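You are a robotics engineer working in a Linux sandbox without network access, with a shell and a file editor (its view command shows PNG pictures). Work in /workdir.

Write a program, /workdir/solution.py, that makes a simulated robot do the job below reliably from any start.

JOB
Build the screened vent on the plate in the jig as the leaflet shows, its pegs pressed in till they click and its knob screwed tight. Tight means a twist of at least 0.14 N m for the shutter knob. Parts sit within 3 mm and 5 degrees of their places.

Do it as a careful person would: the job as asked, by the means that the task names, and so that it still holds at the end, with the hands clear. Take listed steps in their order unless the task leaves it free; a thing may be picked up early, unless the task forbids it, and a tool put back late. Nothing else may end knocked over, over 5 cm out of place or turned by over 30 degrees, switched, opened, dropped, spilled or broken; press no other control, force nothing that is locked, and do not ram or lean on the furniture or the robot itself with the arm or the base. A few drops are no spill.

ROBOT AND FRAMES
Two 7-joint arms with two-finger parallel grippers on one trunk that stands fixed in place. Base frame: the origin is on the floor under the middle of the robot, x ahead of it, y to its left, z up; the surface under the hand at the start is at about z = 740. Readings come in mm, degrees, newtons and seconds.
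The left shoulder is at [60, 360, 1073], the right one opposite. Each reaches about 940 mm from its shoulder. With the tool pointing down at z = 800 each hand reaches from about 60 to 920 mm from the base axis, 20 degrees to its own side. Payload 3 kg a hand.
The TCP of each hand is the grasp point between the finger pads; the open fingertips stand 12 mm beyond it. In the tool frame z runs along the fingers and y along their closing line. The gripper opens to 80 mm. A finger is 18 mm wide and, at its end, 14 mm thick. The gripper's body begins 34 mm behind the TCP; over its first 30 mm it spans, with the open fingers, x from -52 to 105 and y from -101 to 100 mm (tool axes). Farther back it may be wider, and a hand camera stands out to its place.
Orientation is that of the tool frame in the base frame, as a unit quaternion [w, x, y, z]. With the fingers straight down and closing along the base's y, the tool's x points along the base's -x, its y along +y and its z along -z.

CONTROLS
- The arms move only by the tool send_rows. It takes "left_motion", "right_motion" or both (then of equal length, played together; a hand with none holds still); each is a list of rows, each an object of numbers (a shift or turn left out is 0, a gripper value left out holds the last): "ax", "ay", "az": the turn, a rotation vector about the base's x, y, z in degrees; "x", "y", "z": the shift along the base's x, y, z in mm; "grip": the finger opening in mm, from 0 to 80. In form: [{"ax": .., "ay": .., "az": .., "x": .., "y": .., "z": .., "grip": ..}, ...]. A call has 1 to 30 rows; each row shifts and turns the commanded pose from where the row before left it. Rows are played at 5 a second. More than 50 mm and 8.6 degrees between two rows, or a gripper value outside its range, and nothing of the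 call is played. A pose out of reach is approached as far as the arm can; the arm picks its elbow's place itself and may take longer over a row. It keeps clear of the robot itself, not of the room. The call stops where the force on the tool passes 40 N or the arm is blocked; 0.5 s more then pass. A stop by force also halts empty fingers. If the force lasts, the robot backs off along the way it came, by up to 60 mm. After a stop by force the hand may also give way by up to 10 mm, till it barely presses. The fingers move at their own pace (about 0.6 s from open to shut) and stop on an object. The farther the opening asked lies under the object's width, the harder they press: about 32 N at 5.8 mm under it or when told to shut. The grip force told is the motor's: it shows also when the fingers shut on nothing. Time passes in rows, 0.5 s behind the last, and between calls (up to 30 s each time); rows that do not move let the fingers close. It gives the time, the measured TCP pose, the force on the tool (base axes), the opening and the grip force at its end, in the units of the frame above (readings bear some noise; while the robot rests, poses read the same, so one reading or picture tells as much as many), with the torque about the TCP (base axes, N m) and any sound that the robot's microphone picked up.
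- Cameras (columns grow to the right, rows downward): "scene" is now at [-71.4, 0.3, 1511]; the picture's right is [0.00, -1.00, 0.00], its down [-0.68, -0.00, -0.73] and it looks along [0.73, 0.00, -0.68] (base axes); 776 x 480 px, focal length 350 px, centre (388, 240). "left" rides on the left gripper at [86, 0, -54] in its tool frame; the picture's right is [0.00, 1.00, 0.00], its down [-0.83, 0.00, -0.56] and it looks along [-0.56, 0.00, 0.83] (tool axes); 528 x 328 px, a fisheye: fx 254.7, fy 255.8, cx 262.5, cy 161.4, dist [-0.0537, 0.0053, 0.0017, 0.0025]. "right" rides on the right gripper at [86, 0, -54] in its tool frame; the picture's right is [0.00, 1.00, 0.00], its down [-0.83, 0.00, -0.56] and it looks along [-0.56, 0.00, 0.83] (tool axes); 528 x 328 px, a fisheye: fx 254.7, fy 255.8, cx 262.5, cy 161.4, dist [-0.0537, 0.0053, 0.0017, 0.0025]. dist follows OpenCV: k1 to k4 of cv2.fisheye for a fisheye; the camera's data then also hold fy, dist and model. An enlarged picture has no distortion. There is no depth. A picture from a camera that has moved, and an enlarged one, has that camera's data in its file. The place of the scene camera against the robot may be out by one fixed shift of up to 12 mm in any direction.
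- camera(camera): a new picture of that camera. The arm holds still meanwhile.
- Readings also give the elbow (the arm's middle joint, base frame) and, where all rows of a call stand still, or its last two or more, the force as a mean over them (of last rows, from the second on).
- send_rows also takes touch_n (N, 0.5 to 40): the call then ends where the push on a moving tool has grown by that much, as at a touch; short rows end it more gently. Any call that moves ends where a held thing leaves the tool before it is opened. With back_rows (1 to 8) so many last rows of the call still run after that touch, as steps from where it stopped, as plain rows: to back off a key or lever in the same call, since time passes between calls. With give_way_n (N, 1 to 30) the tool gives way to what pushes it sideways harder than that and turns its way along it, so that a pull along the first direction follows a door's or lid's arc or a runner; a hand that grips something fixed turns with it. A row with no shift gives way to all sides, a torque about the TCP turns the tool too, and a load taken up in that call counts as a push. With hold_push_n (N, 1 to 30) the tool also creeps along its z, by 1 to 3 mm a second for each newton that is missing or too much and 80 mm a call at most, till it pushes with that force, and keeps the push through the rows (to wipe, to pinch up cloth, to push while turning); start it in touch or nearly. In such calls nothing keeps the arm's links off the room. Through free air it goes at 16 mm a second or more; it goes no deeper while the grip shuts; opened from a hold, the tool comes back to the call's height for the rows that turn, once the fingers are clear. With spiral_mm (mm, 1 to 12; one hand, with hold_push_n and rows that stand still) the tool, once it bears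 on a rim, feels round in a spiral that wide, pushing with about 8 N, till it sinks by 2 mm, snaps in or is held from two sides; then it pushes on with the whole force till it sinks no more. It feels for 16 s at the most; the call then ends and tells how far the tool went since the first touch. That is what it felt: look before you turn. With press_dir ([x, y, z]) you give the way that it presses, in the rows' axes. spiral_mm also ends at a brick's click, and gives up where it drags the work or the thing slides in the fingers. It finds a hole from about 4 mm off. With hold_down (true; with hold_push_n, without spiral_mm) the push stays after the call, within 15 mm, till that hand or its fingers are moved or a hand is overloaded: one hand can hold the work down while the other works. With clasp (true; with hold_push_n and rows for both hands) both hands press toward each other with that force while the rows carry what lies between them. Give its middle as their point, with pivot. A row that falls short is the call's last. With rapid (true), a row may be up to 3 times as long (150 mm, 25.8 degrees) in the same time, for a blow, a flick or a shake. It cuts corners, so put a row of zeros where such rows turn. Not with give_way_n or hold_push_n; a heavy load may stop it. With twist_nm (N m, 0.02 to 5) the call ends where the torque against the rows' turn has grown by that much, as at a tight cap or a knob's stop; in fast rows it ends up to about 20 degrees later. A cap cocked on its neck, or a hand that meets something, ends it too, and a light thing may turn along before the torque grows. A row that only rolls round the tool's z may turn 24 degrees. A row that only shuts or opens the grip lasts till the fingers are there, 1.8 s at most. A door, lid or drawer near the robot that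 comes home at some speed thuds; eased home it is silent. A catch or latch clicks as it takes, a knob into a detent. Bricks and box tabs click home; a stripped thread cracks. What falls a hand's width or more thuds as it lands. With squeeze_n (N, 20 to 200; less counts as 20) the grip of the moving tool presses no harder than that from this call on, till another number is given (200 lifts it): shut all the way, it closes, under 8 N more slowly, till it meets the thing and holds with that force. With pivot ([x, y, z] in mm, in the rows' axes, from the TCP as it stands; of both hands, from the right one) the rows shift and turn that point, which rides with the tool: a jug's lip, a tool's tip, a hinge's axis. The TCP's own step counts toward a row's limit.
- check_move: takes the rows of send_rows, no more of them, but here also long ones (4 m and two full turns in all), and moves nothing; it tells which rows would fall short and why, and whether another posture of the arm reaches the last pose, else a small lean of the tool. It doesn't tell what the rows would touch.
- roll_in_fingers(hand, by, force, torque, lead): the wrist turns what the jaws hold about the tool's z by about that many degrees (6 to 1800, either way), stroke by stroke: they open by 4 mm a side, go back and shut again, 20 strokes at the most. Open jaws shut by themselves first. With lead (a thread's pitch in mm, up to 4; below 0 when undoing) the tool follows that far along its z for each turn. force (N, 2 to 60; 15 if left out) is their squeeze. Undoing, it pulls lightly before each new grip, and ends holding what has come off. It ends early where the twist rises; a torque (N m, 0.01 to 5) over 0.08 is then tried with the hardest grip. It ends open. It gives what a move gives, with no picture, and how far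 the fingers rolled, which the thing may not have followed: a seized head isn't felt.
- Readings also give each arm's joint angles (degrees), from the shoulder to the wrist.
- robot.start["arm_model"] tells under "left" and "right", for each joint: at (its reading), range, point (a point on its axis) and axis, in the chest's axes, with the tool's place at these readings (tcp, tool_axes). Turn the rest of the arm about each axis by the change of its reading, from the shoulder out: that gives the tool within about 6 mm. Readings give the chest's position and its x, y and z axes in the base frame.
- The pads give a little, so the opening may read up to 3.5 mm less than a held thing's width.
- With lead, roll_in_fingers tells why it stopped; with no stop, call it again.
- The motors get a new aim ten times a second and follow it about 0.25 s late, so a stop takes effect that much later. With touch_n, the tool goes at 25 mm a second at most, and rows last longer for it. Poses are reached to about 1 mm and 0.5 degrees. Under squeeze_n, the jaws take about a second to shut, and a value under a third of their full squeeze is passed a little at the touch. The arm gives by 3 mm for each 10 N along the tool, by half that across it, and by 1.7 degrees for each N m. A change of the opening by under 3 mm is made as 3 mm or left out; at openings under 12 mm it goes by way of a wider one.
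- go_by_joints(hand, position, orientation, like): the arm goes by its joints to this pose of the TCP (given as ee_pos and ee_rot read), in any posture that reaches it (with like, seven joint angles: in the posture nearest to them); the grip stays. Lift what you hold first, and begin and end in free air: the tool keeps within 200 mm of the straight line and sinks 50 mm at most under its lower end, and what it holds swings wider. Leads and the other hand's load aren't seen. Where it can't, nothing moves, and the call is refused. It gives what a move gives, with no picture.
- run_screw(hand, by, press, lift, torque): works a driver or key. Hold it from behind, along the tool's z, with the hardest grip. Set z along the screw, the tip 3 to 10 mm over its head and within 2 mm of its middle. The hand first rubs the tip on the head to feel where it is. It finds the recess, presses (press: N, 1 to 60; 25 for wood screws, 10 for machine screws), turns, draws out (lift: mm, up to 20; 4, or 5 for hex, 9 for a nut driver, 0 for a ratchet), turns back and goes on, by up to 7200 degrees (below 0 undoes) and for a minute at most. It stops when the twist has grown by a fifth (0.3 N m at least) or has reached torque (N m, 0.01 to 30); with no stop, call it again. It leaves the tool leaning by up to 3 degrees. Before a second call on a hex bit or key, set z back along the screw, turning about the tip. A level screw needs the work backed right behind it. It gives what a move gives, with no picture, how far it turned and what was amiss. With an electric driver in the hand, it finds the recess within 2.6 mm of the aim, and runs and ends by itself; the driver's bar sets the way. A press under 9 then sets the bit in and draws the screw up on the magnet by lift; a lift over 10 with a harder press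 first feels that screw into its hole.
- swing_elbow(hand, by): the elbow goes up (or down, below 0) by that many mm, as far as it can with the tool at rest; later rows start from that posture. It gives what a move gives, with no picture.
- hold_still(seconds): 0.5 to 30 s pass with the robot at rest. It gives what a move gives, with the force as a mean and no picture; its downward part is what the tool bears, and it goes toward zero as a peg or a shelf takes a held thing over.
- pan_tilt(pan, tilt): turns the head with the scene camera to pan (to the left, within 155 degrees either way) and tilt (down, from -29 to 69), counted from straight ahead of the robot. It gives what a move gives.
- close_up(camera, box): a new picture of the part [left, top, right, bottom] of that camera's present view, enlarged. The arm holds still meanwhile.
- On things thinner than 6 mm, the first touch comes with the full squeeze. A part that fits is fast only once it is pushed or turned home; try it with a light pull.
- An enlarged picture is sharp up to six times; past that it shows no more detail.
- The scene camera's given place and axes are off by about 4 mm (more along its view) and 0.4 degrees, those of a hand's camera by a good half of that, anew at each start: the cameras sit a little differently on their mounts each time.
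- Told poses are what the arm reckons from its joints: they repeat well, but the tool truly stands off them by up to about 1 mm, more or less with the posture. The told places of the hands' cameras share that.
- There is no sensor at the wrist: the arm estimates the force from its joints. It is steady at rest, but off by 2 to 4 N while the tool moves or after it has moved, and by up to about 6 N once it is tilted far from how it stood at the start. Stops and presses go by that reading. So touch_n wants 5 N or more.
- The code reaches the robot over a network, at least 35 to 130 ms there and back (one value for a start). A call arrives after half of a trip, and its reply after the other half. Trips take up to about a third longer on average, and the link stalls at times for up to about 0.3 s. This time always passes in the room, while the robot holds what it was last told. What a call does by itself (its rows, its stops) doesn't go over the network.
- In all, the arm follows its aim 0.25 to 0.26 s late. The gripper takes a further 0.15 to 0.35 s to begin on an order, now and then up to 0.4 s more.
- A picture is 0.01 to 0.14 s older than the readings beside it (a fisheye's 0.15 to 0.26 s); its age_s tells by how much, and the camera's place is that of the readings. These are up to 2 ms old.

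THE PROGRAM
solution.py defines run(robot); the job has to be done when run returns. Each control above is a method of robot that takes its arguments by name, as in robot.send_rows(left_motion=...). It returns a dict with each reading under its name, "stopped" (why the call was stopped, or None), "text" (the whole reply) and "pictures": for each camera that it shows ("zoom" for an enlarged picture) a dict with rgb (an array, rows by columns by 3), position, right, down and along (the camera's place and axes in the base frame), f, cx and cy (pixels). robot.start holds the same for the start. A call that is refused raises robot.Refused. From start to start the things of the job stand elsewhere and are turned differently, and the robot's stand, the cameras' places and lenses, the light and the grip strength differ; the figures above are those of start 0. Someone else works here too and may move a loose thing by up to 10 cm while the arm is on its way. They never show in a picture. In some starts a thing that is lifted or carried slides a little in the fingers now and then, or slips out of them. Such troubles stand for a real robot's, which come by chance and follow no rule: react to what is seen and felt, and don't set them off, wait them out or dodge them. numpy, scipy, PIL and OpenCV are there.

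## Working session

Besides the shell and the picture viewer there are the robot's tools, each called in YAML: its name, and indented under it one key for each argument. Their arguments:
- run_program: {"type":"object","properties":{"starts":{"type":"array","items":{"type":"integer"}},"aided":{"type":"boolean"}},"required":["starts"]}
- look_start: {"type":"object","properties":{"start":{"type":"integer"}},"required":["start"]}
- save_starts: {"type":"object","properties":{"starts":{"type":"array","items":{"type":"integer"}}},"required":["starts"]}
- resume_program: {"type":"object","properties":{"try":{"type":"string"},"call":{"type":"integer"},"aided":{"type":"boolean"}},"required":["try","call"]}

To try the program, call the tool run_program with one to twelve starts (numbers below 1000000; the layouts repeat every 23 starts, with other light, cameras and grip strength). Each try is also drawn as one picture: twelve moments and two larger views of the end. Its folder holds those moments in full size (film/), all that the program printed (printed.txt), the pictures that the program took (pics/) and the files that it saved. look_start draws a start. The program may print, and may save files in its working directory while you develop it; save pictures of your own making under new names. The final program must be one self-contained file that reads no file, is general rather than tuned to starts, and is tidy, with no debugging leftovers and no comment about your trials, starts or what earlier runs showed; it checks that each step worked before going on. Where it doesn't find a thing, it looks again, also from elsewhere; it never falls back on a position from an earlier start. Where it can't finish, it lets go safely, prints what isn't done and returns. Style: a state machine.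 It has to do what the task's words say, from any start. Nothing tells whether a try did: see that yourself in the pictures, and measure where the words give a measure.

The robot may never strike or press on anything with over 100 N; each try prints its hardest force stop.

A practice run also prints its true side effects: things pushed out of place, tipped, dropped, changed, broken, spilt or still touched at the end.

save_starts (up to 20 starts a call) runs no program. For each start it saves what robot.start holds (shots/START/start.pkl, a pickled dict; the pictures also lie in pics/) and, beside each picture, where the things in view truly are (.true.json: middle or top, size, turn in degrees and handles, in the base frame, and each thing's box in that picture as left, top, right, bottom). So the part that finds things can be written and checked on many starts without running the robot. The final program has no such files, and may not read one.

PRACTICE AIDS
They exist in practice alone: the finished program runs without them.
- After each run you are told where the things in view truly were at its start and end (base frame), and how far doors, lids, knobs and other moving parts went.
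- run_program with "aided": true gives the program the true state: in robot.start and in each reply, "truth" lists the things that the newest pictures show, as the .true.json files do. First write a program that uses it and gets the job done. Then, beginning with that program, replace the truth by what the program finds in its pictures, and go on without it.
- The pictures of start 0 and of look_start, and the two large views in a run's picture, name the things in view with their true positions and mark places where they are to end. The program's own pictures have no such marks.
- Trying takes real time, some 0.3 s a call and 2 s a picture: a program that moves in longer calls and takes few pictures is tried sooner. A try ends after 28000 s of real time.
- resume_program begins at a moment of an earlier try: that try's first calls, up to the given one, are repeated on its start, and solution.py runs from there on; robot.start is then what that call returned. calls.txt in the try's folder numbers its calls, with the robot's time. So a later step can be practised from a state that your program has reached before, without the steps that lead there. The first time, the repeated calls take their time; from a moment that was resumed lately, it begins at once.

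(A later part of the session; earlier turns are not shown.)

```bash
cd /workdir && cat src/c_vision.py src/d_arms.py
```

```text
# ---------------------------------------------------------------- vision


def sample(image, uv):
    """The picture's values at the points uv; zero outside it."""
    uv = (uv - 0.5).astype(np.float32)
    return cv2.remap(image, uv[..., 0], uv[..., 1], cv2.INTER_LINEAR)


def edge_field(shade):
    """Per pixel: the strength of the sharp edge there, how sure it is, and its doubled normal angle."""
    def slopes(blur):
        smooth = cv2.GaussianBlur(shade, (0, 0), blur)
        return cv2.Sobel(smooth, -1, 1, 0, ksize=1, scale=0.5), cv2.Sobel(smooth, -1, 0, 1, ksize=1, scale=0.5)

    fx, fy, cx, cy = np.array([*slopes(1.1), *slopes(4.0)]) / (cv2.GaussianBlur(shade, (0, 0), 5.0) + 24)
    hx, hy = fx - cx, fy - cy
    xx, yy, xy = (fx * hx).mean(2), (fy * hy).mean(2), (fx * hy + fy * hx).mean(2)
    strength = np.sqrt(np.maximum(xx + yy, 0))
    noise = 3.0 * np.percentile(strength[strength > 0], 40) + 0.002 if strength.any() else 1.0
    size = np.hypot(xx - yy, xy) + 1e-12
    return np.dstack([strength, strength ** 2 / (strength ** 2 + noise ** 2), (xx - yy) / size, xy / size]
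                     ).astype(np.float32)


class View:
    """An enlarged picture, its camera's pose, and the boxes of the robot that stand in it."""

    def __init__(self, picture, camera, blockers=NOTHING, tool=None):
        self.shade = picture["rgb"].astype(np.float32)
        self.f, self.centre = picture["f"], np.array([picture["cx"], picture["cy"]])
        self.size = np.array(self.shade.shape[1::-1])
        self.camera, self.blockers, self.tool = camera, blockers, tool
        self.field = edge_field(self.shade)

    @property
    def eye(self):
        return self.camera[:3, 3]

    def project(self, points):
        local = (points - self.eye) @ self.camera[:3, :3]
        return self.centre + self.f * local[..., :2] / np.maximum(local[..., 2:], 1e-3)

    def shows(self, points, blockers=NOTHING):
        uv = self.project(points)
        return ((uv > 4) & (uv < self.size - 4)).all(1) & ~(self.blockers + blockers).hide(points, self.eye)

    def outline(self, shape, t, blockers):
        """The shape's edge points that show, with their directions."""
        points, ways = shape.outline(apply(inverse(t), self.eye))
        points, ways = apply(t, points), ways @ t[:3, :3].T
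        shown = self.shows(points, blockers)
        return points[shown], ways[shown]

    def edges_near(self, points, ways, middle, reach, keep=4):
        """For each edge point, the nearest picture edges along its normal and how a small motion shifts it.

        Gives their offsets (px), their weights, the offset's change with a shift and a turn about the middle,
        and the normals.
        """
        uv = self.project(points)
        along = unit(self.project(points + 0.2 * ways) - uv)
        normal = along[:, ::-1] * [-1, 1]
        local = (points - self.eye) @ self.camera[:3, :3]
        slope = np.column_stack([normal, -(normal * local[:, :2]).sum(1) / local[:, 2]]) * self.f / local[:, 2:]
        slope = slope @ self.camera[:3, :3].T
        change = np.hstack([slope, np.radians(np.cross(points - middle, slope))])
        steps = np.arange(-reach - 1, reach + 1.1)
        across = uv[:, None] + steps[:, None] * normal[:, None]
        field = np.mean([sample(self.field, across + side * along[:, None]) for side in (-1.5, 0, 1.5)], 0)
        match = (field[..., 2] * (normal[:, :1] ** 2 - normal[:, 1:] ** 2)
                 + field[..., 3] * 2 * normal[:, :1] * normal[:, 1:])
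        before, here, after = field[:, :-2, 0], field[:, 1:-1, 0], field[:, 2:, 0]
        weight = ((here > before) & (here >= after)) * (field[..., 1] * np.maximum(match, 0) ** 3)[:, 1:-1]
        offset = steps[1:-1] + np.clip(0.5 * (before - after) / np.minimum(before - 2 * here + after, -1e-9), -1, 1)
        best = np.argsort(-weight, 1)[:, :keep]
        return np.take_along_axis(offset, best, 1), np.take_along_axis(weight, best, 1), change, normal


class Fit(NamedTuple):
    """A fitted pose and how much of the edges was found: in the mean over their directions, and over their points."""
    pose: np.ndarray
    score: float = 0.0
    share: float = 0.0


def fit(shape, start, views, blockers=NOTHING, freedom=(5, 5, 5, 5, 5, 5), reach=3.0, axes=np.eye(3)):
    """Moves the shape from the start until its edges lie on those in the views.

    Freedom is how far it is expected to move along and about the axes, reach how far off an edge may lie.
    """
    t, moved = start, np.zeros(6)
    both = np.kron(np.eye(2), axes)
    prior = both / np.square(np.maximum(freedom, 1e-3)) @ both.T
    for share in (1.0, 0.45, 0.2, 0.0):
        found = []
        for view in views:
            points, ways = view.outline(shape, t, blockers)
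            if len(points):
                scale = view.f / np.mean((points - view.eye) @ view.camera[:3, 2])
                span = max(share * reach * scale, 2.5)
                found.append((*view.edges_near(points, ways, t[:3, 3], int(min(span, 60)) + 2),
                              np.full(len(points), span)))
        if not found:
            return Fit(start)
        offset, weight, change, normals, span = (np.concatenate(part) for part in zip(*found))
        step = np.zeros(6)
        for narrowing in np.geomspace(0.55, 0.3, 6):
            width = (span * narrowing)[:, None]
            near = weight * np.exp(-0.5 * ((offset - (change @ step)[:, None]) / width) ** 2)
            belief = near / (near.sum(1, keepdims=True) + 0.15) / (2 * width ** 2)
            stiffness = change.T @ (change * belief.sum(1)[:, None]) + prior
            step = np.linalg.solve(stiffness, change.T @ (belief * offset).sum(1) - prior @ moved)
        t, moved = shifted(turned(t, step[3:], t[:3, 3]), step[:3]), moved + step
    hit = (weight * np.exp(-0.5 * ((offset - (change @ step)[:, None]) / 1.2) ** 2)).max(1)
    spread = np.linalg.det(normals.T * hit @ normals) / np.linalg.det(normals.T @ normals + 3 * np.eye(2))
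    return Fit(t, np.sqrt(max(spread, 0)), hit.sum() / (len(hit) + 3))


def detect(shape, view, poses, middle, half, height, cell, blockers=NOTHING, count=4):
    """Slides the shape, in each of the given poses, over a level area; gives the best places with their scores."""
    fine = max(1, int(round(cell * view.f / np.linalg.norm(np.append(middle[:2], height) - view.eye))))
    cells = (2 * (np.array(half) + shape.radius) / cell).astype(int)
    corner = middle[:2] - cells * cell / 2

    def grid(split):
        gx, gy = np.meshgrid(*(corner[i] + (np.arange(cells[i] * split) + 0.5) * cell / split for i in (0, 1)))
        return np.dstack([gx, gy, np.full_like(gx, height)])

    uv = view.project(grid(fine))
    level = cv2.remap(view.shade, *(uv - 0.5).astype(np.float32).transpose(2, 0, 1), cv2.INTER_LINEAR,
                      borderMode=cv2.BORDER_REPLICATE)
    edges = edge_field(level)
    edges = cv2.resize(edges[..., 2:] * edges[..., 1:2], tuple(cells), interpolation=cv2.INTER_AREA)
    edges = cv2.GaussianBlur(edges, (0, 0), 0.7)
    mask = np.ones(view.shade.shape[:2], np.uint8)
    for corners in (view.blockers + blockers).grown(0.8).corners():
        outline = np.clip(view.project(corners), -8000, 8000).astype(np.int32)
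        cv2.fillConvexPoly(mask, cv2.convexHull(outline), 0)
    edges *= sample(mask, view.project(grid(1)))[..., None]
    size = [fft.next_fast_len(n) for n in edges.shape[:2]]
    spectrum = fft.fft2(edges[..., 0] + 1j * edges[..., 1], size)

    best, which = np.zeros(size), np.zeros(size, int)
    for index, t in enumerate(poses):
        t = shifted(t, np.append(middle[:2], 0))
        points, ways = shape.outline(apply(inverse(t), view.eye))
        ends = apply(t, np.stack([points, points + 0.2 * ways])) - view.eye
        ends = (view.eye + ends * (height - view.eye[2]) / ends[..., 2:])[..., :2]
        way = unit(ends[1] - ends[0])
        column, row = np.round((ends[0] - middle[:2]) / cell).astype(int).T
        stencil = np.zeros(size, np.complex64)
        np.add.at(stencil, (row % size[0], column % size[1]), -(way[:, 0] + 1j * way[:, 1]) ** 2 / len(way))
        score = fft.ifft2(spectrum * fft.fft2(stencil).conj()).real
        which[score > best] = index
        best = np.maximum(best, score)

    rows, columns = np.nonzero((best == ndimage.maximum_filter(best, int(10 / cell) | 1)) & (best > 0))
    places = corner + (np.column_stack([columns, rows]) + 0.5) * cell
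    inside = np.nonzero((np.abs(places - middle[:2]) <= half).all(1))[0]
    inside = inside[np.argsort(-best[rows[inside], columns[inside]])[:count]]
    return [(best[rows[i], columns[i]], shifted(poses[which[rows[i], columns[i]]], np.append(places[i], 0)))
            for i in inside]



def best_of(fits):
    return max(fits, key=lambda found: found.score)

# ---------------------------------------------------------------- arms


class Trouble(Exception):
    """A step that did not work."""


class OutOfReach(Trouble):
    """A move that the arm could not finish from its posture."""


@contextlib.contextmanager
def reported(step):
    """Prints the trouble that ends a step, instead of passing it on."""
    try:
        yield
    except Trouble as trouble:
        print(f"{step}: {trouble}")
        log('TROUBLE', trouble)


EASY_JOINTS = [0, 0, 0, 130, 0, 50, 0]
FREE_PLACES = (380, 540, 980), (500, 360, 1000), (560, 460, 940), (470, 300, 1080), (620, 360, 1020), (540, 260, 920)
SHOULDER = np.array([60, 360, 1073.0])
UPPER_ARM, FOREARM, FOREARM_KINK, WRIST_BACK, WRIST_ASIDE = 326.6, 392.8, 12.1, 207.0, 88.0
LONGEST_STRETCH = 714.0
DOWN = np.diag([-1.0, 1.0, -1.0])
PICTURE_SIZES = {"scene": (776, 480), "left": (528, 328), "right": (528, 328)}


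def leaning(yaw, lean=0.0, toward=0.0):
    """A tool that points down, turned by the yaw, with its tip then leaned toward a heading."""
    return turn(np.cross(direction(toward), Z) * lean) @ turn(Z * yaw) @ DOWN


def camera_pose(picture):
    axes = np.column_stack([picture["right"], picture["down"], picture["along"]])
    return pose(picture["position"], Rotation.from_matrix(axes).as_matrix())


class Link:
    """The robot, with its newest readings."""

    def __init__(self, robot):
        self.robot, self.readings, self.lenses = robot, robot.start, robot.start["pictures"]
        self.heard = set()

    def call(self, control, **arguments):
        try:
            self.readings = getattr(self.robot, control)(**arguments)
        except self.robot.Refused as refusal:
            raise Trouble(f"{control} was refused: {refusal}") from refusal
        self.heard |= {sound for sound in ("click", "snap", "crack") if sound in str(self.readings.get("heard"))}
        return self.readings

    def zoom(self, name, camera, points):
        """An enlarged picture that takes in the points, from the camera at the given pose."""
        lens, size = self.lenses[name], np.array(PICTURE_SIZES[name])
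        local = apply(inverse(camera), points)
        if "dist" in lens:
            angle = np.arctan2(np.hypot(local[:, :1], local[:, 1:2]), local[:, 2:])
            uv = unit(local[:, :2]) * angle * (1 + lens["dist"][0] * angle ** 2 + lens["dist"][1] * angle ** 4)
        else:
            uv = local[:, :2] / np.maximum(local[:, 2:], 1)
        uv = uv * lens["f"] + [lens["cx"], lens["cy"]]
        box = np.concatenate([np.clip(uv.min(0), 0, size - 40), np.clip(uv.max(0), 40, size)])
        try:
            return self.robot.close_up(camera=name, box=[int(edge) for edge in box])["pictures"]["zoom"]
        except self.robot.Refused as refusal:
            raise Trouble(f"no picture: {refusal}") from refusal


class Hand:
    """One arm with its gripper and camera."""

    def __init__(self, link, side):
        self.link, self.side, self.sign = link, side, 1 if side == "left" else -1
        self.shoulder = SHOULDER * [1, self.sign, 1]
        self.home = pose(np.multiply(FREE_PLACES[0], (1, self.sign, 1)), DOWN)
        self.aim, self.camera_error = self.tool, np.eye(4)
        self.part, self.grasp = None, None

    def reading(self, name):
        return np.array(self.link.readings[f"{self.side}_{name}"], float)

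    @property
    def tool(self):
        return pose(self.reading("ee_pos"), Rotation.from_quat(np.roll(self.reading("ee_rot"), -1)).as_matrix())

    @property
    def gap(self):
        return float(self.reading("finger_gap"))

    @property
    def load(self):
        """The boxes of what the hand holds, in the tool frame."""
        return self.part.shape.boxes.at(inverse(self.grasp)) if self.part else NOTHING

    def outward(self, point):
        return heading(point - self.shoulder)

    def posture(self, tools):
        """With the elbow up: shoulder-to-wrist distance, the wrist's bend, its sideways part, and its roll."""
        tools = np.reshape(tools, (-1, 4, 4))
        along = tools[:, :3, 2]
        flange = tools[:, :3, 3] - WRIST_BACK * along - self.shoulder
        out = unit(flange * [1, 1, 0])
        ahead = unit(out - (along - Z) * dot(out, along) / np.maximum(1 - along[:, 2:], 1e-3))
        across, offset = np.cross(along, ahead), ahead
        for _ in range(3):
            wrist = flange - WRIST_ASIDE * offset
            stretch = np.linalg.norm(wrist, axis=1, keepdims=True)
            line_of_arm = wrist / stretch
            cosine = (FOREARM ** 2 + stretch ** 2 - UPPER_ARM ** 2) / (2 * FOREARM * stretch)
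            dip = np.arccos(np.clip(cosine, -1, 1)) + np.radians(FOREARM_KINK)
            forearm = line_of_arm * np.cos(dip) - unit(Z - line_of_arm * line_of_arm[:, 2:]) * np.sin(dip)
            bend, aside = dot(forearm, ahead), dot(forearm, across)
            offset = unit(ahead * (np.maximum(bend, 0) + 0.15) + across * aside)
        roll = self.sign * heading(np.einsum("kji,kj->ki", tools[:, :3, :3], -offset))
        return stretch[:, 0], bend[:, 0], aside[:, 0], wrap(roll + 45) - 45

    def strain(self, tools):
        """How awkward each pose is for the arm: 0 is easy, infinite is out of reach."""
        stretch, bend, aside, roll = self.posture(tools)
        possible = ((stretch < LONGEST_STRETCH) & (stretch > 250) & (np.abs(roll + 45) < 152)
                    & ((bend > 0.05) | (self.sign * aside > 0.08)))
        cost = (np.maximum(stretch - 700, 0) / 10) ** 2 + (np.maximum(np.abs(roll + 45) - 130, 0) / 20) ** 2
        return np.where(possible, cost + 4 * np.maximum(-bend, 0), np.inf)

    def play(self, rows, **options):
        """Sends rows; gives the reason if they were stopped."""
        for first in range(0, len(rows), 30):
            reply = self.link.call("send_rows", **{f"{self.side}_motion": rows[first:first + 30]}, **options)
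            if reply["stopped"]:
                self.aim = self.tool
                return reply["stopped"]
        return None

    def follow(self, path, pace=30.0, turn_pace=7.5, rest=0, **options):
        """Moves through closely spaced poses, easing in and out; the paces are per row."""
        path = np.array([self.aim, *path])
        shifts, turns = (np.linalg.norm(step, axis=1) for step in steps(path))
        clock = np.append(0, np.cumsum(np.maximum(shifts / pace, turns / turn_pace) + 1e-9))
        count = int(np.ceil(clock[-1])) + 2
        speeds = np.minimum(np.minimum(np.arange(count), np.arange(count)[::-1]) * 0.4 + 0.3, 1)
        places = np.interp(np.cumsum(speeds) / speeds.sum() * clock[-1], clock, np.arange(len(path)))
        firsts = np.minimum(places.astype(int), len(path) - 2)
        poses = [between(path[i], path[i + 1], place - i)[0] for i, place in zip(firsts, places)]
        rows = [dict(zip(("x", "y", "z", "ax", "ay", "az"), map(float, step)))
                for step in np.hstack(steps([self.aim, *poses]))]
        self.aim = path[-1]
        return self.play(rows + [{}] * rest, **options)

    def move(self, target, pace=30.0, **options):
        return self.follow([target], pace, **options)

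    def shift(self, start, target, pace, **options):
        """Moves the tool, which was found to stand at the start, by what it lacks of the target."""
        return self.move(target @ inverse(start) @ self.aim, pace, rest=1, **options)

    def correct(self, target, pace, **options):
        return self.shift(self.tool, target, pace, **options)

    def rub(self, first, second, sink):
        """Swings the tool round an ellipse with the given half axes, about its aim, while the aim sinks."""
        shares = np.linspace(0, 1, 73)[1:, None]
        swing = np.sin(6 * np.pi * shares) * first + np.cos(6 * np.pi * shares) * second
        shifts = swing * np.minimum(1, 5 * np.minimum(shares, 1 - shares)) - Z * sink * np.minimum(1, 0.5 + shares)
        stopped = self.follow([shifted(self.aim, shift) for shift in shifts], 1.6)
        if stopped:
            raise Trouble(stopped)

    def bear_down(self, within):
        """Sets the fingers on what lies at most that far below them, firmly enough to drag it."""
        self.move(raised(self.aim, -within), 1.5, touch_n=6)
        self.move(raised(self.aim, -1.5), 1.5)

    def check_hold(self):
        if self.gap < 3:
            raise Trouble(f"the {self.part.shape.name} has left the fingers")

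    def route(self, target, obstacles):
        """The lowest and straightest way to the target that keeps within reach and clear of the obstacles."""
        boxes, shares, ways = hand_boxes(self.gap) + self.load, np.linspace(0, 1, 31), []
        for rise, pull, spin in itertools.product((0, 20, 45, 80, 130), (0, 60, 150, 260), (0, -1, 1)):
            across = between(raised(self.aim, rise), raised(target, rise), shares, spin)
            inward = unit((self.shoulder - across[:, :3, 3]) * [1, 1, 0])
            across[:, :3, 3] += inward * pull * np.sin(np.pi * shares)[:, None]
            if np.abs(np.diff(self.posture(across)[3])).max() > 150:
                continue
            faults = (np.isinf(self.strain(across[1:-1])).sum()
                      + 3 * (12 - boxes.clearance(across, obstacles, 12).min()))
            ways.append((faults, [*across, target]))
            if not faults:
                break
        faults, way = min(ways, key=lambda entry: entry[0], default=(np.inf, None))
        if faults > 30:
            raise Trouble("there is no free way")
        return way

    @property
    def wound_up(self):
        """Whether the upper arm has gone round into a posture that leaves its joints little room."""
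        return np.abs(self.reading("joint angles")[[0, 2]]).max() > 105

    def unwind(self):
        """Goes by the joints into an easy posture, at the first of the free places that the arm finds a way to."""
        for place in np.multiply(FREE_PLACES, (1, self.sign, 1)).tolist():
            with contextlib.suppress(Trouble):
                self.link.call("go_by_joints", hand=self.side, position=place, orientation=[0, 0, 1, 0],
                               like=EASY_JOINTS)
                break
        self.aim = self.tool

    def travel(self, target, obstacles):
        if abs(np.prod(np.sin(np.radians(self.reading("joint angles")[1:3])))) > 0.3:
            self.link.call("swing_elbow", hand=self.side, by=200)
        self.aim = self.tool
        stopped = self.follow(self.route(target, obstacles), 22 if self.part else 45, rest=1)
        distance, angle = apart(self.tool, target)
        log('joints', self.side, self.reading("joint angles").round().tolist(), np.round(self.posture(self.tool), 2).ravel().tolist())
        if stopped or distance > 10 or angle > 4:
            self.aim = self.tool
            raise (Trouble(stopped) if stopped else OutOfReach(f"the {self.side} hand fell short by {distance:.0f} mm"))

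    def grip(self, opening):
        rows = [{"grip": float(np.clip(opening, 0, 80))}]
        if self.play(rows):
            self.play(rows)

    def look(self, points):
        """An enlarged view of the points, as far as they lie within 38 degrees of their middle."""
        camera = self.tool @ CAMERA_MOUNT @ self.camera_error
        rays = unit(np.reshape(points, (-1, 3)) - camera[:3, 3])
        middle = unit(rays.mean(0))
        rays = [turn(least_turn(middle, ray) * min(1, 38 / (angle_between(middle, ray) + 1e-6))) @ middle
                for ray in rays]
        picture = self.link.zoom(self.side, camera, camera[:3, 3] + rays)
        told = camera_pose(picture)
        tool = told @ inverse(CAMERA_MOUNT)
        return View(picture, told @ self.camera_error, (finger_boxes(self.gap).grown(0.7) + PALM).at(tool), tool)

    def calibrate(self):
        """Finds how the camera sits on its mount from where it sees the fingertips, if they show well enough."""
        self.camera_error = np.eye(4)
        fingers, freedom = finger_shape(self.gap), (3, 3, 4, 0.25, 0.25, 0.25)
        corners = [Boxes.spanning((-11, 11, side * (self.gap / 2 - 4), side * (self.gap / 2 + 20), -10, 14)).corners()
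                   for side in SIDES]
        pictures = [self.link.zoom(self.side, CAMERA_MOUNT, box[0]) for box in corners]
        views = [View(picture, np.eye(4)) for picture in pictures]
        best = best_of(fit(fingers, pose(guess), views, freedom=freedom, reach=1.5)
                       for guess in itertools.product((-3, 0, 3), (-3, 0, 3), (-5, 0, 5)))
        best = fit(fingers, best.pose, views, freedom=freedom, reach=0.8)
        if best.score > 0.45:
            self.camera_error = inverse(best.pose)
        log('calibrated', round(best.score, 2))
```

```bash
cd /workdir && cat src/e_bench.py src/f_grasps.py
```

```text
# ---------------------------------------------------------------- what stands on the bench

TABLE_HEIGHT = 740.0
TABLE = Boxes.spanning((250, 1400, -900, 900, 640, TABLE_HEIGHT))
HEADROOM = Boxes.spanning((250, 1400, -900, 900, 640, TABLE_HEIGHT + 28))
TWO_VIEWS = (28, 0.0), (11, 0.25)
WORK_MIDDLE, WORK_HALF = np.array([700, 0, TABLE_HEIGHT]), np.array([310, 580])


class Habit(NamedTuple):
    """How a shape lies: its stances as (height, tilt), the yaws that look different, the least score of a true fit,
    and the heights of what it is looked for on, besides the table."""
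    stances: tuple
    yaws: range
    least_score: float
    perches: tuple = ()


HABITS = {
    JIG: Habit(((PLATE_HIGH, 0),), range(-90, 90, 3), 0.5),
    RACK: Habit(((0, 0),), range(0, 180, 3), 0.35),
    STAND: Habit(((0, 0),), range(0, 180, 3), 0.3),
    LEAFLET: Habit(((0, 0),), range(-30, 31, 3), 0.2),
    SCREEN: Habit(((0, 0), (14, 0)), range(0, 180, 3), 0.55, (28,)),
    SHUTTER: Habit(((0, 0), (10, 0)), range(0, 180, 3), 0.42, (28,)),
    GUIDE: Habit(((0, 0),), range(0, 180, 3), 0.37, (14, 35)),
    KNOB: Habit(((0, 0), (11, 80), (KNOB_HIGH, 180)), range(0, 360, 15), 0.45, (14, 28, 42)),
    PEG: Habit(((8, 82), (PEG_HEAD / 2, 180)), range(0, 360, 10), 0.36, (14, 28, 42)),
}


def lying(shape, place, yaw, stance=0):
    """The pose of a shape that lies on the table."""
    height, tilt = HABITS[shape].stances[stance]
    return pose((*place[:2], TABLE_HEIGHT + height), turn(Z * yaw) @ turn(Y * tilt))


def laid_flat(shape, t):
    """The most similar pose in which the shape lies on the table."""
    poses = [lying(shape, t[:3, 3], heading(t[:3, 1]) - 90, stance) for stance in range(len(HABITS[shape].stances))]
    return min(poses, key=lambda flat: apart(flat, t)[1])


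def square(middle, half):
    return middle + np.array([(a * half, b * half, 0) for a in SIDES for b in SIDES])


def spot(shape, view, middle, half, cell, blockers, count, perched=True):
    """The likeliest poses of a shape that lies within an area, on the table or on top of the blockers."""
    habit, found = HABITS[shape], []
    tops = blockers.corners()[..., 2].max(1, initial=0) - TABLE_HEIGHT
    for floor in (0, *habit.perches * perched):
        perches = blockers[np.abs(tops - floor) <= 7]
        if floor and not (perches.distance(middle) < 1.5 * max(half) + 30).any():
            continue
        for stance, (_, tilt) in enumerate(habit.stances[:1] if floor and not shape.turned else habit.stances):
            yaws = habit.yaws if tilt % 180 or not shape.turned else (0,)
            poses = [raised(lying(shape, (0, 0), yaw, stance), floor) for yaw in yaws]
            level = apply(poses[0], shape.boxes.middle[0])[2] if shape is not LEAFLET else TABLE_HEIGHT + 50
            found += [(score, t) for score, t in
                      detect(shape, view, poses, middle, half, level, cell, blockers[tops > floor + 7], count)
                      if not floor or (perches.distance(t[:3, 3]) < 20).any()]
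    return sorted(found, key=lambda entry: -entry[0])[:count]


def settle(shape, start, views, blockers):
    """Fits a shape that lies level or leans on something, whichever way round."""
    level = pose(start[:3, 3], laid_flat(shape, start)[:3, :3])
    levels = [level, turned(level, Z * 180, level[:3, 3])] if shape is GUIDE else [level]
    flat = best_of(fit(shape, t, views, blockers, (5, 5, 3, 0, 0, 5)) for t in levels)
    if shape in (JIG, RACK, STAND):
        return flat
    leans = ([(0, -20, 11), (0, 0, 0), (0, 11, 0), (0, 22, 0), (0, 33, 0)] if shape is PEG else
             itertools.product((-6, 0, 6), (-7, 0, 7), [0]))
    starts = [raised(flat.pose @ pose(rotation=turn((roll, pitch, 0))), lift) for roll, pitch, lift in leans]
    leaning_fit = best_of(fit(shape, t, views, blockers) for t in [start, *starts])
    return flat if flat.score > leaning_fit.score - 0.04 else leaning_fit


def sightings(shape, starts, views, blockers, strictness):
    """The fits from the starts that can be believed, best first. A peg is also no darker than what is around it."""
    def pale(t):
        view, points = views[0], apply(t, np.outer([-31, -27, -23, -19, -15, -2, -1, 0, 1, 2], Z))
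        shades = sample(view.shade.mean(2), view.project(points)[None])[0, view.shows(points, blockers)]
        return len(shades) > 3 and np.percentile(shades, 25) > 0.8 * np.percentile(view.shade.mean(2), 60)

    fits = [settle(shape, t, views, blockers) for t in starts]
    return sorted((found for found in fits if found.score > strictness * HABITS[shape].least_score
                   and (shape is not PEG or pale(found.pose))), key=lambda found: -found.score)


class Thing:
    """A shape at a pose, which is rough until it has been seen from close by and does not count while it is missing.

    A part is started once it is on its seat, and built in once it sits right. Misses counts the tries to take it that
    failed, and bad grasps are the tool poses at which they did. Members are the things that it is made up of, if any.
    """

    def __init__(self, shape, t=None, members=()):
        self.shape, self.pose, self.members, self.rough, self.missing = shape, t, members, True, t is None
        self.started, self.built_in, self.misses, self.bad_grasps, self.vain_searches = False, False, 0, [], 0

    @property
    def strictness(self):
        """A thing that stays missing may be one that shows poorly, so less is asked of its fit."""
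        return 0.9 ** np.clip(self.vain_searches, 1, 3)

    @property
    def viewing_side(self):
        """It may also have been seen from its shaded side, so each search looks from another one."""
        return (0, -0.35, 0.3)[self.vain_searches % 3]

    @property
    def boxes(self):
        return self.shape.boxes.at(self.pose)

    @property
    def corners(self):
        return self.boxes.corners().reshape(-1, 3)

    @property
    def middle(self):
        return self.corners.mean(0)

    def put(self, t):
        """Takes the pose; a turned part's frame is spun so that its y axis is level."""
        level = np.cross(Z, t[:3, 2])
        if self.shape.turned and np.linalg.norm(level) > 0.2:
            t = pose(t[:3, 3], np.column_stack([np.cross(unit(level), t[:3, 2]), unit(level), t[:3, 2]]))
        self.pose = t


class Bench:
    """The things on the bench, and the looking that finds them."""

    def __init__(self, link):
        self.link, self.things = link, []
        self.hands = [Hand(link, "left"), Hand(link, "right")]
        self.scene_camera = camera_pose(link.lenses["scene"])
        self.scene_shift = np.zeros(3)

    def all(self, shape):
        return [thing for thing in self.things if thing.shape is shape and not thing.missing]

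    def standing(self, without):
        held = [hand.part for hand in self.hands]
        return [thing for thing in self.things if not thing.missing and thing not in (*without, *held)]

    def loose(self, near=None, within=0):
        """The parts that lie about; or those within a distance of a given part, nearest first."""
        parts = [part for part in self.standing([near]) if part.shape in PARTS and not part.started]
        if near is None:
            return parts
        gaps = {part: near.shape.boxes.clearance(near.pose, part.boxes, within)[0] for part in parts}
        return sorted((part for part in parts if gaps[part] < within), key=gaps.get)

    def boxes(self, *without):
        return sum((thing.boxes for thing in self.standing(without)), NOTHING)

    def blockers(self, *without):
        """The boxes that are known to block the sight."""
        return sum((thing.shape.screens.at(thing.pose) if len(thing.shape.screens) else thing.boxes
                    for thing in self.standing(without) if not thing.rough), NOTHING)

    def has_room(self, thing, t, slack):
        """Whether a thing could be at a pose without sinking into the table or into what is known to stand there."""
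        twins = [other.middle for other in self.all(thing.shape) if other is not thing and not other.rough]
        rebate = GUIDE_REBATE * (thing.shape in (GUIDE, SHUTTER))
        return (thing.shape.boxes.clearance(t, self.blockers(thing) + TABLE)[0] > -slack - rebate
                and all(np.linalg.norm(middle - Thing(thing.shape, t).middle) > 9 for middle in twins))

    def park(self, hand, unwind=False):
        """Brings a hand home, in an easy posture."""
        for _ in range(3):
            if apart(hand.aim, hand.home)[0] > 20:
                try:
                    hand.travel(hand.home, self.boxes() + HEADROOM)
                except OutOfReach:
                    hand.move(raised(hand.aim, max(hand.home[2, 3] - hand.aim[2, 3], 0)))
                    unwind = True
            if not (unwind or hand.wound_up):
                return
            hand.unwind()
            unwind = False

    def travel(self, hand, target):
        """Brings a hand to a pose over the bench, with the other one out of the way."""
        self.park(next(other for other in self.hands if other is not hand))
        if hand.wound_up:
            self.park(hand)
        try:
            hand.travel(target, self.boxes() + HEADROOM)
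        except OutOfReach:
            self.park(hand, unwind=True)
            hand.travel(target, self.boxes() + HEADROOM)

    def nearest_hand(self, point):
        return min(self.hands, key=lambda hand: np.linalg.norm(point - hand.shoulder))

    def look_down(self, point, half, slant=22, aside=0.0):
        """A view from above of a square about the point, which lies at that slant and aside from the tool's z."""
        hand = self.nearest_hand(point)
        toward, obstacles = hand.outward(point), self.boxes() + HEADROOM
        first_lean = np.clip((np.linalg.norm((point - hand.shoulder)[:2]) - 500) / 10, 0, 30)
        for extra, less, more in itertools.product((0, 35, 70), (0, 10, 20), (0, -8, 8, -16)):
            rotation = leaning(toward + 180 + 20 * hand.sign, first_lean + more, toward)
            back = -rotation @ turn(-Y * (slant - less)) @ Z + aside * hand.sign * direction(toward + 90)
            eye = point + (max(190.0, 2.1 * half) + extra) * back
            target = pose(eye - rotation @ CAMERA_MOUNT[:3, 3], rotation)
            if np.isfinite(hand.strain(target)[0]) and hand_boxes(80).clearance(target, obstacles)[0] > 13:
                break
        if hand.gap < 70:
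            hand.grip(80)
        self.travel(hand, target)
        return hand.look(square(point, half))

    def measure(self, thing, guess=None):
        """Looks from two sides at a thing, where it was last seen or is guessed to be; tells whether it is there."""
        shape, blockers = thing.shape, self.blockers(thing)
        scope = (70, 70) if shape is STAND else (25, 25) if shape.turned else (35, 35)
        views, starts = [], [thing.pose if guess is None else guess]
        for (slant, aside), strictness, slack in zip(TWO_VIEWS, (1.0, 0.93), (14, 6)):
            middle = Thing(shape, starts[0]).middle
            views.append(self.look_down(middle, shape.radius + 15, slant, aside + thing.viewing_side))
            starts += [t for _, t in spot(shape, views[-1], starts[0][:3, 3], scope, 2 - shape.turned, blockers, 4)]
            seen = [found for found in sightings(shape, starts, views, blockers, strictness * thing.strictness)
                    if self.has_room(thing, found.pose, slack)]
            log('   seen', len(views), fmt(seen[0]) if seen else None, truth(shape.name, (seen[0].pose if seen else starts[0])[:3, 3]))
            if not seen:
                return False
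            starts = [found.pose for found in seen[:2]]
        thing.put(starts[0])
        thing.rough = thing.missing = False
        level = laid_flat(shape, thing.pose)
        if thing.pose[2, 3] - level[2, 3] < 2.8 and apart(level, thing.pose)[1] < 0.5:
            thing.put(fit(shape, level, views, blockers, (3, 3, 0, 0, 0, 2)).pose)
        return True

    def locate(self, thing):
        thing.started = False
        if not self.measure(thing):
            raise Trouble(f"the {thing.shape.name} is no longer where it was")

    def scene_view(self, middle, half):
        for hand in self.hands:
            self.park(hand)
        corners = middle + np.array([(a * half[0], b * half[1], 0) for a in SIDES for b in SIDES])
        picture = self.link.zoom("scene", shifted(self.scene_camera, self.scene_shift), corners)
        return View(picture, shifted(camera_pose(picture), self.scene_shift))

    def guesses(self, shape, views, count):
        """Likely places of a shape in the scene camera's views, given with the areas that they cover; best first."""
        small, blockers, found, kept = shape.turned, self.boxes(), [], []
        tilt = 4 if shape in (SHUTTER, PEG) else 0
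        for view, middle, half in views:
            for score, t in spot(shape, view, middle, half, 1.5 if small else 3, blockers, 5 if small else 70, False):
                better = fit(shape, t, [view], blockers, (6, 6, 0, tilt, tilt, 5), 2.5 if small else 6)
                found.append((score * better.score, better.pose))
        for _, t in sorted(found, key=lambda entry: -entry[0]):
            if (all(apart(t, other)[0] > 0.6 * shape.radius for other in kept)
                    and (shape in (SCREEN, SHUTTER, STAND) or shape.boxes.clearance(t, blockers)[0] > -9)):
                kept.append(t)
        return kept[:count]

    def overview(self):
        return [(self.scene_view(WORK_MIDDLE, WORK_HALF), WORK_MIDDLE, WORK_HALF)]

    def tiles(self):
        half = WORK_HALF / (2, 4)
        middles = [WORK_MIDDLE + (a * half[0], b * half[1], 0) for a in SIDES for b in (-3, -1, 1, 3)]
        return [(self.scene_view(middle, half + 20), middle, half + 5) for middle in middles]

    def sweep(self, thing):
        """Searches the bench with the hands' cameras, outward from where the thing was last seen; gives its guesses."""
        shape, around = thing.shape, WORK_MIDDLE if thing.pose is None else thing.middle
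        nudge = 35 * direction(140 * thing.vain_searches) * (thing.vain_searches > 0)
        places = [nudge + (x, y, TABLE_HEIGHT + 10) for x in (430, 590, 750, 900) for y in range(-510, 511, 170)]
        for place in sorted(places, key=lambda place: np.linalg.norm(place - around)):
            view, blockers = self.look_down(place, 75 + shape.radius), self.blockers()
            starts = [t for _, t in spot(shape, view, place, (90, 90), 1.2 if shape.turned else 2.5, blockers, 5)]
            yield from (found.pose for found in sightings(shape, starts, [view], blockers, thing.strictness))

    def search(self, shape):
        """Looks for the things of a shape that are missing: first with the head, then with the hands."""
        wanted = [thing for thing in self.things if thing.shape is shape and thing.missing]
        if not wanted:
            return
        guesses = self.guesses(shape, self.tiles() if shape.turned else self.overview(), len(wanted) + 3)
        for guess in itertools.chain(guesses, self.sweep(wanted[0])):
            known = any(np.linalg.norm(other.middle - Thing(shape, guess).middle) < 14 for other in self.all(shape))
            if not known and self.measure(wanted[0], guess):
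                wanted.pop(0)
            if not wanted:
                return
        for thing in wanted:
            thing.vain_searches += 1

    def take_stock(self, doubtful):
        """Measures anew the parts that may have moved, and searches for all that are missing."""
        for part in doubtful:
            part.rough = True
        for part in doubtful:
            part.missing = not self.measure(part)
        for shape in PARTS:
            self.search(shape)

    def survey(self):
        """Finds the fixtures and the parts. The jig, seen from close by, tells how far the head's camera is out."""
        def guess(shape, middle=WORK_MIDDLE, half=WORK_HALF):
            poses = self.guesses(shape, [(view, middle, half)], 1)
            if not poses:
                raise Trouble(f"the {shape.name} was not found")
            self.things.append(Thing(shape, poses[0]))
            return self.things[-1]

        self.things, self.scene_shift = [], np.zeros(3)
        view = self.scene_view(WORK_MIDDLE, WORK_HALF)
        jig, rack, screen, _ = (guess(shape) for shape in (JIG, RACK, SCREEN, SHUTTER))
        stand, rough_place = guess(STAND, screen.middle, (110, 110)), jig.pose[:3, 3]
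        guess(LEAFLET, rough_place + 160 * X, (110, 220))
        if not (self.measure(jig) or any(self.measure(jig, t) for t in self.sweep(jig))):
            raise Trouble("the jig was not found")
        self.scene_shift = np.clip(jig.pose[:3, 3] - rough_place, -30, 30) * [1, 1, 0]
        for thing in self.things[1:]:
            thing.pose = shifted(thing.pose, self.scene_shift)
        self.measure(rack)
        self.take_stock(self.loose())
        self.measure(stand)
        self.things += [Thing(shape) for shape in (GUIDE, GUIDE, KNOB, PEG, PEG, PEG, PEG)]
        self.take_stock([])

# ---------------------------------------------------------------- grasps

TIP_CENTRE, TIP_RADIUS = np.array([0, 0, 7.0]), 4.5
BODY = PALM + WRIST + CAMERA_BODY


class Grasps(NamedTuple):
    """Tool poses in a part's frame, the part's width there, the opening to come with, and what each costs."""
    tools: np.ndarray
    widths: np.ndarray
    openings: np.ndarray
    costs: np.ndarray

    @classmethod
    def of(cls, entries):
        return cls(*(np.array(column) for column in zip(*entries)))

    def joined(self, other, extra):
        """These grasps and the other ones, which cost that much more."""
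        return Grasps(*map(np.concatenate, zip(self, other._replace(costs=other.costs + extra))))

    def best(self, costs, count):
        """The cheapest few at the given costs."""
        order = np.argsort(costs)[:count]
        order = order[np.isfinite(costs[order])]
        return Grasps(self.tools[order], self.widths[order], self.openings[order], costs[order])


class Plan(NamedTuple):
    """Which hand takes a part how, and the pose that it is to bring it to."""
    cost: float = np.inf
    hand: Hand = None
    grasp: np.ndarray = None
    width: float = 0.0
    opening: float = 0.0
    goal: np.ndarray = None


class Slide(NamedTuple):
    """From which pose a hand slides a part, with what opening and by what shift, and whether it bears on its top."""
    cost: float
    hand: Hand
    start: np.ndarray
    opening: float
    shift: np.ndarray
    on_top: bool


def cheapest(plans):
    return min(plans, key=lambda plan: plan.cost, default=Plan())


def alike(tools, tool):
    """Which of the tool poses put the fingers about where the given one does."""
    return ((np.linalg.norm(tools[:, :3, 3] - tool[:3, 3], axis=1) < 9)
            & (np.abs(tools[:, :3, 1] @ tool[:3, 1]) > np.cos(np.radians(12))))


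def fingertips_at(point, rotation):
    """The tool pose that has the lowest line of the pads at the point."""
    drop = TIP_RADIUS + 4.25 * abs(rotation[2, 0])
    return pose(np.add(point, Z * drop) - rotation @ TIP_CENTRE, rotation)


def bar_grasps(shape, depths, rolls=(0,)):
    """Grasps across a long part's width, leaning about the closing line.

    The first depth is the best, and so are grasps from which the hand's camera looks down on an end of the part.
    """
    length, width, high = 2 * shape.boxes.half[0]
    entries = []
    for share, lean, flip, depth, roll in itertools.product(
            np.clip(np.linspace(-0.45, 0.45, 11), -0.42, 0.42), range(-40, 41, 10), (0, 180), depths, rolls):
        tool = fingertips_at((share * length, 0, high - depth), turn(X * roll) @ turn(Y * lean) @ turn(Z * flip) @ DOWN)
        marks = apply(inverse(tool @ CAMERA_MOUNT), [(side * (length / 2 - 25), 0, high) for side in SIDES])
        blind = not any(abs(down) < 0.55 * ahead for _, down, ahead in marks) or (tool @ CAMERA_MOUNT)[2, 3] < 55
        cost = (share / 0.25) ** 2 + (lean / 28) ** 2 + (roll / 6) ** 2 + 2 * (1 - depth / depths[0]) + 1.5 * blind
        entries += [(tool, width, width + slack, cost + (slack < 8)) for slack in (5, 9)]
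    return Grasps.of(entries)


def round_grasps(height, width, leans, best_leans=(0,)):
    """Grasps of something round that stands upright, with the fingertips at that height; a lean raises the camera."""
    return Grasps.of((fingertips_at(Z * height, turn(Z * yaw) @ turn(Y * lean) @ DOWN), width, width + slack,
                      min(((lean - best) / 24) ** 2 for best in best_leans) + (slack < 8))
                     for yaw in range(0, 360, 15) for lean in leans for slack in (6, 12))


def peg_grasps_to_insert():
    """Grasps of the head that slant toward the tip, with the camera behind the head."""
    back = inverse(lying(PEG, (0, 0), 0))
    return Grasps.of((back @ fingertips_at((-1, 0, TABLE_HEIGHT + 1.5), turn(Y * lean) @ turn(Z * 180) @ DOWN),
                      16, 16 + slack, ((lean - 28) / 8) ** 2 + (slack < 8))
                     for lean in (22, 28, 32) for slack in (6, 10))


def peg_grasps_to_carry(peg):
    """Grasps of a lying peg by its head, by its shank or, more or less askew, by its two ends."""
    holds = [(Z * z, depth, skew, width, width + abs(skew) / 4, (skew / 14) ** 2 + 1.5 * (depth < 6))
             for z, width, depth in ((0, 16, 6), (0, 16, 3.5), (-13, 8, 4.3), (-20, 8, 3.3)) for skew in (-20, 0, 20)]
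    holds += [((0, aside + np.clip(skew / 10, -2, 2), -15), 4.3, skew + 90, PEG_LONG - (skew / 17) ** 2,
               PEG_LONG - (skew / 17) ** 2, 2 + (skew / 18) ** 2 + abs(aside) / 3)
              for skew in range(-40, 41, 5) for aside in (-4, -2, 0, 2, 4) if abs(aside) <= 5 - abs(skew) / 8]
    entries, back, along = [], inverse(peg), heading(peg[:3, 2])
    for (middle, depth, yaw, width, span, cost), lean, flip, slack in itertools.product(
            holds, (-45, -30, -15, 0, 15, 30, 45), (0, 180), (6, 10)):
        rotation = turn(Z * (along + yaw)) @ turn(Y * lean) @ turn(Z * flip) @ DOWN
        point = np.maximum(apply(peg, middle) - Z * depth, (-np.inf, -np.inf, TABLE_HEIGHT + 1))
        tool = back @ fingertips_at(point, rotation)
        entries.append((tool, width, span + slack, cost + (lean / 28) ** 2 + (slack < 8)))
    return Grasps.of(entries)


def rate(hand, grasps, t, obstacles, own):
    """The cost of each grasp of a part at pose t, by reach and clearance; infinite where it cannot be made."""
    tools = t @ grasps.tools
    costs = hand.strain(tools) if len(tools) else np.zeros(0)
    for opening in np.unique(grasps.openings):
        some = np.isfinite(costs) & (grasps.openings == opening)
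        if some.any():
            fingers = finger_boxes(opening)
            below = fingers.clearance(tools[some], obstacles, 1)
            aside = fingers.clearance(raised(tools[some], 4), obstacles, 4)
            body = BODY.clearance(tools[some], obstacles + own.at(t), 14)
            costs[some] += np.where((below > 0.1) & (aside > 0.8) & (body > 2.5),
                                    0.7 * (4 - aside) + ((14 - body) / 8) ** 2, np.inf)
    return costs


def pointing_poses(sides=(0,)):
    """Poses that have the lowest point of the shut fingers (side 0), or of one open finger, at the origin."""
    entries = []
    for yaw, lean, side in itertools.product(range(0, 360, 15), (-30, -20, -12, 0, 12, 20, 28, 34, 40), sides):
        rotation = turn(Z * yaw) @ turn(Y * lean) @ DOWN
        tip = rotation[:, 0] * [4.25, 4.25, 0] * np.sign(lean) + 47 * side * rotation[:, 1]
        entries.append((fingertips_at(tip, rotation), 14 if side else 28, 80 * abs(side), (lean / 20) ** 2 + abs(side)))
    return Grasps.of(entries)
```

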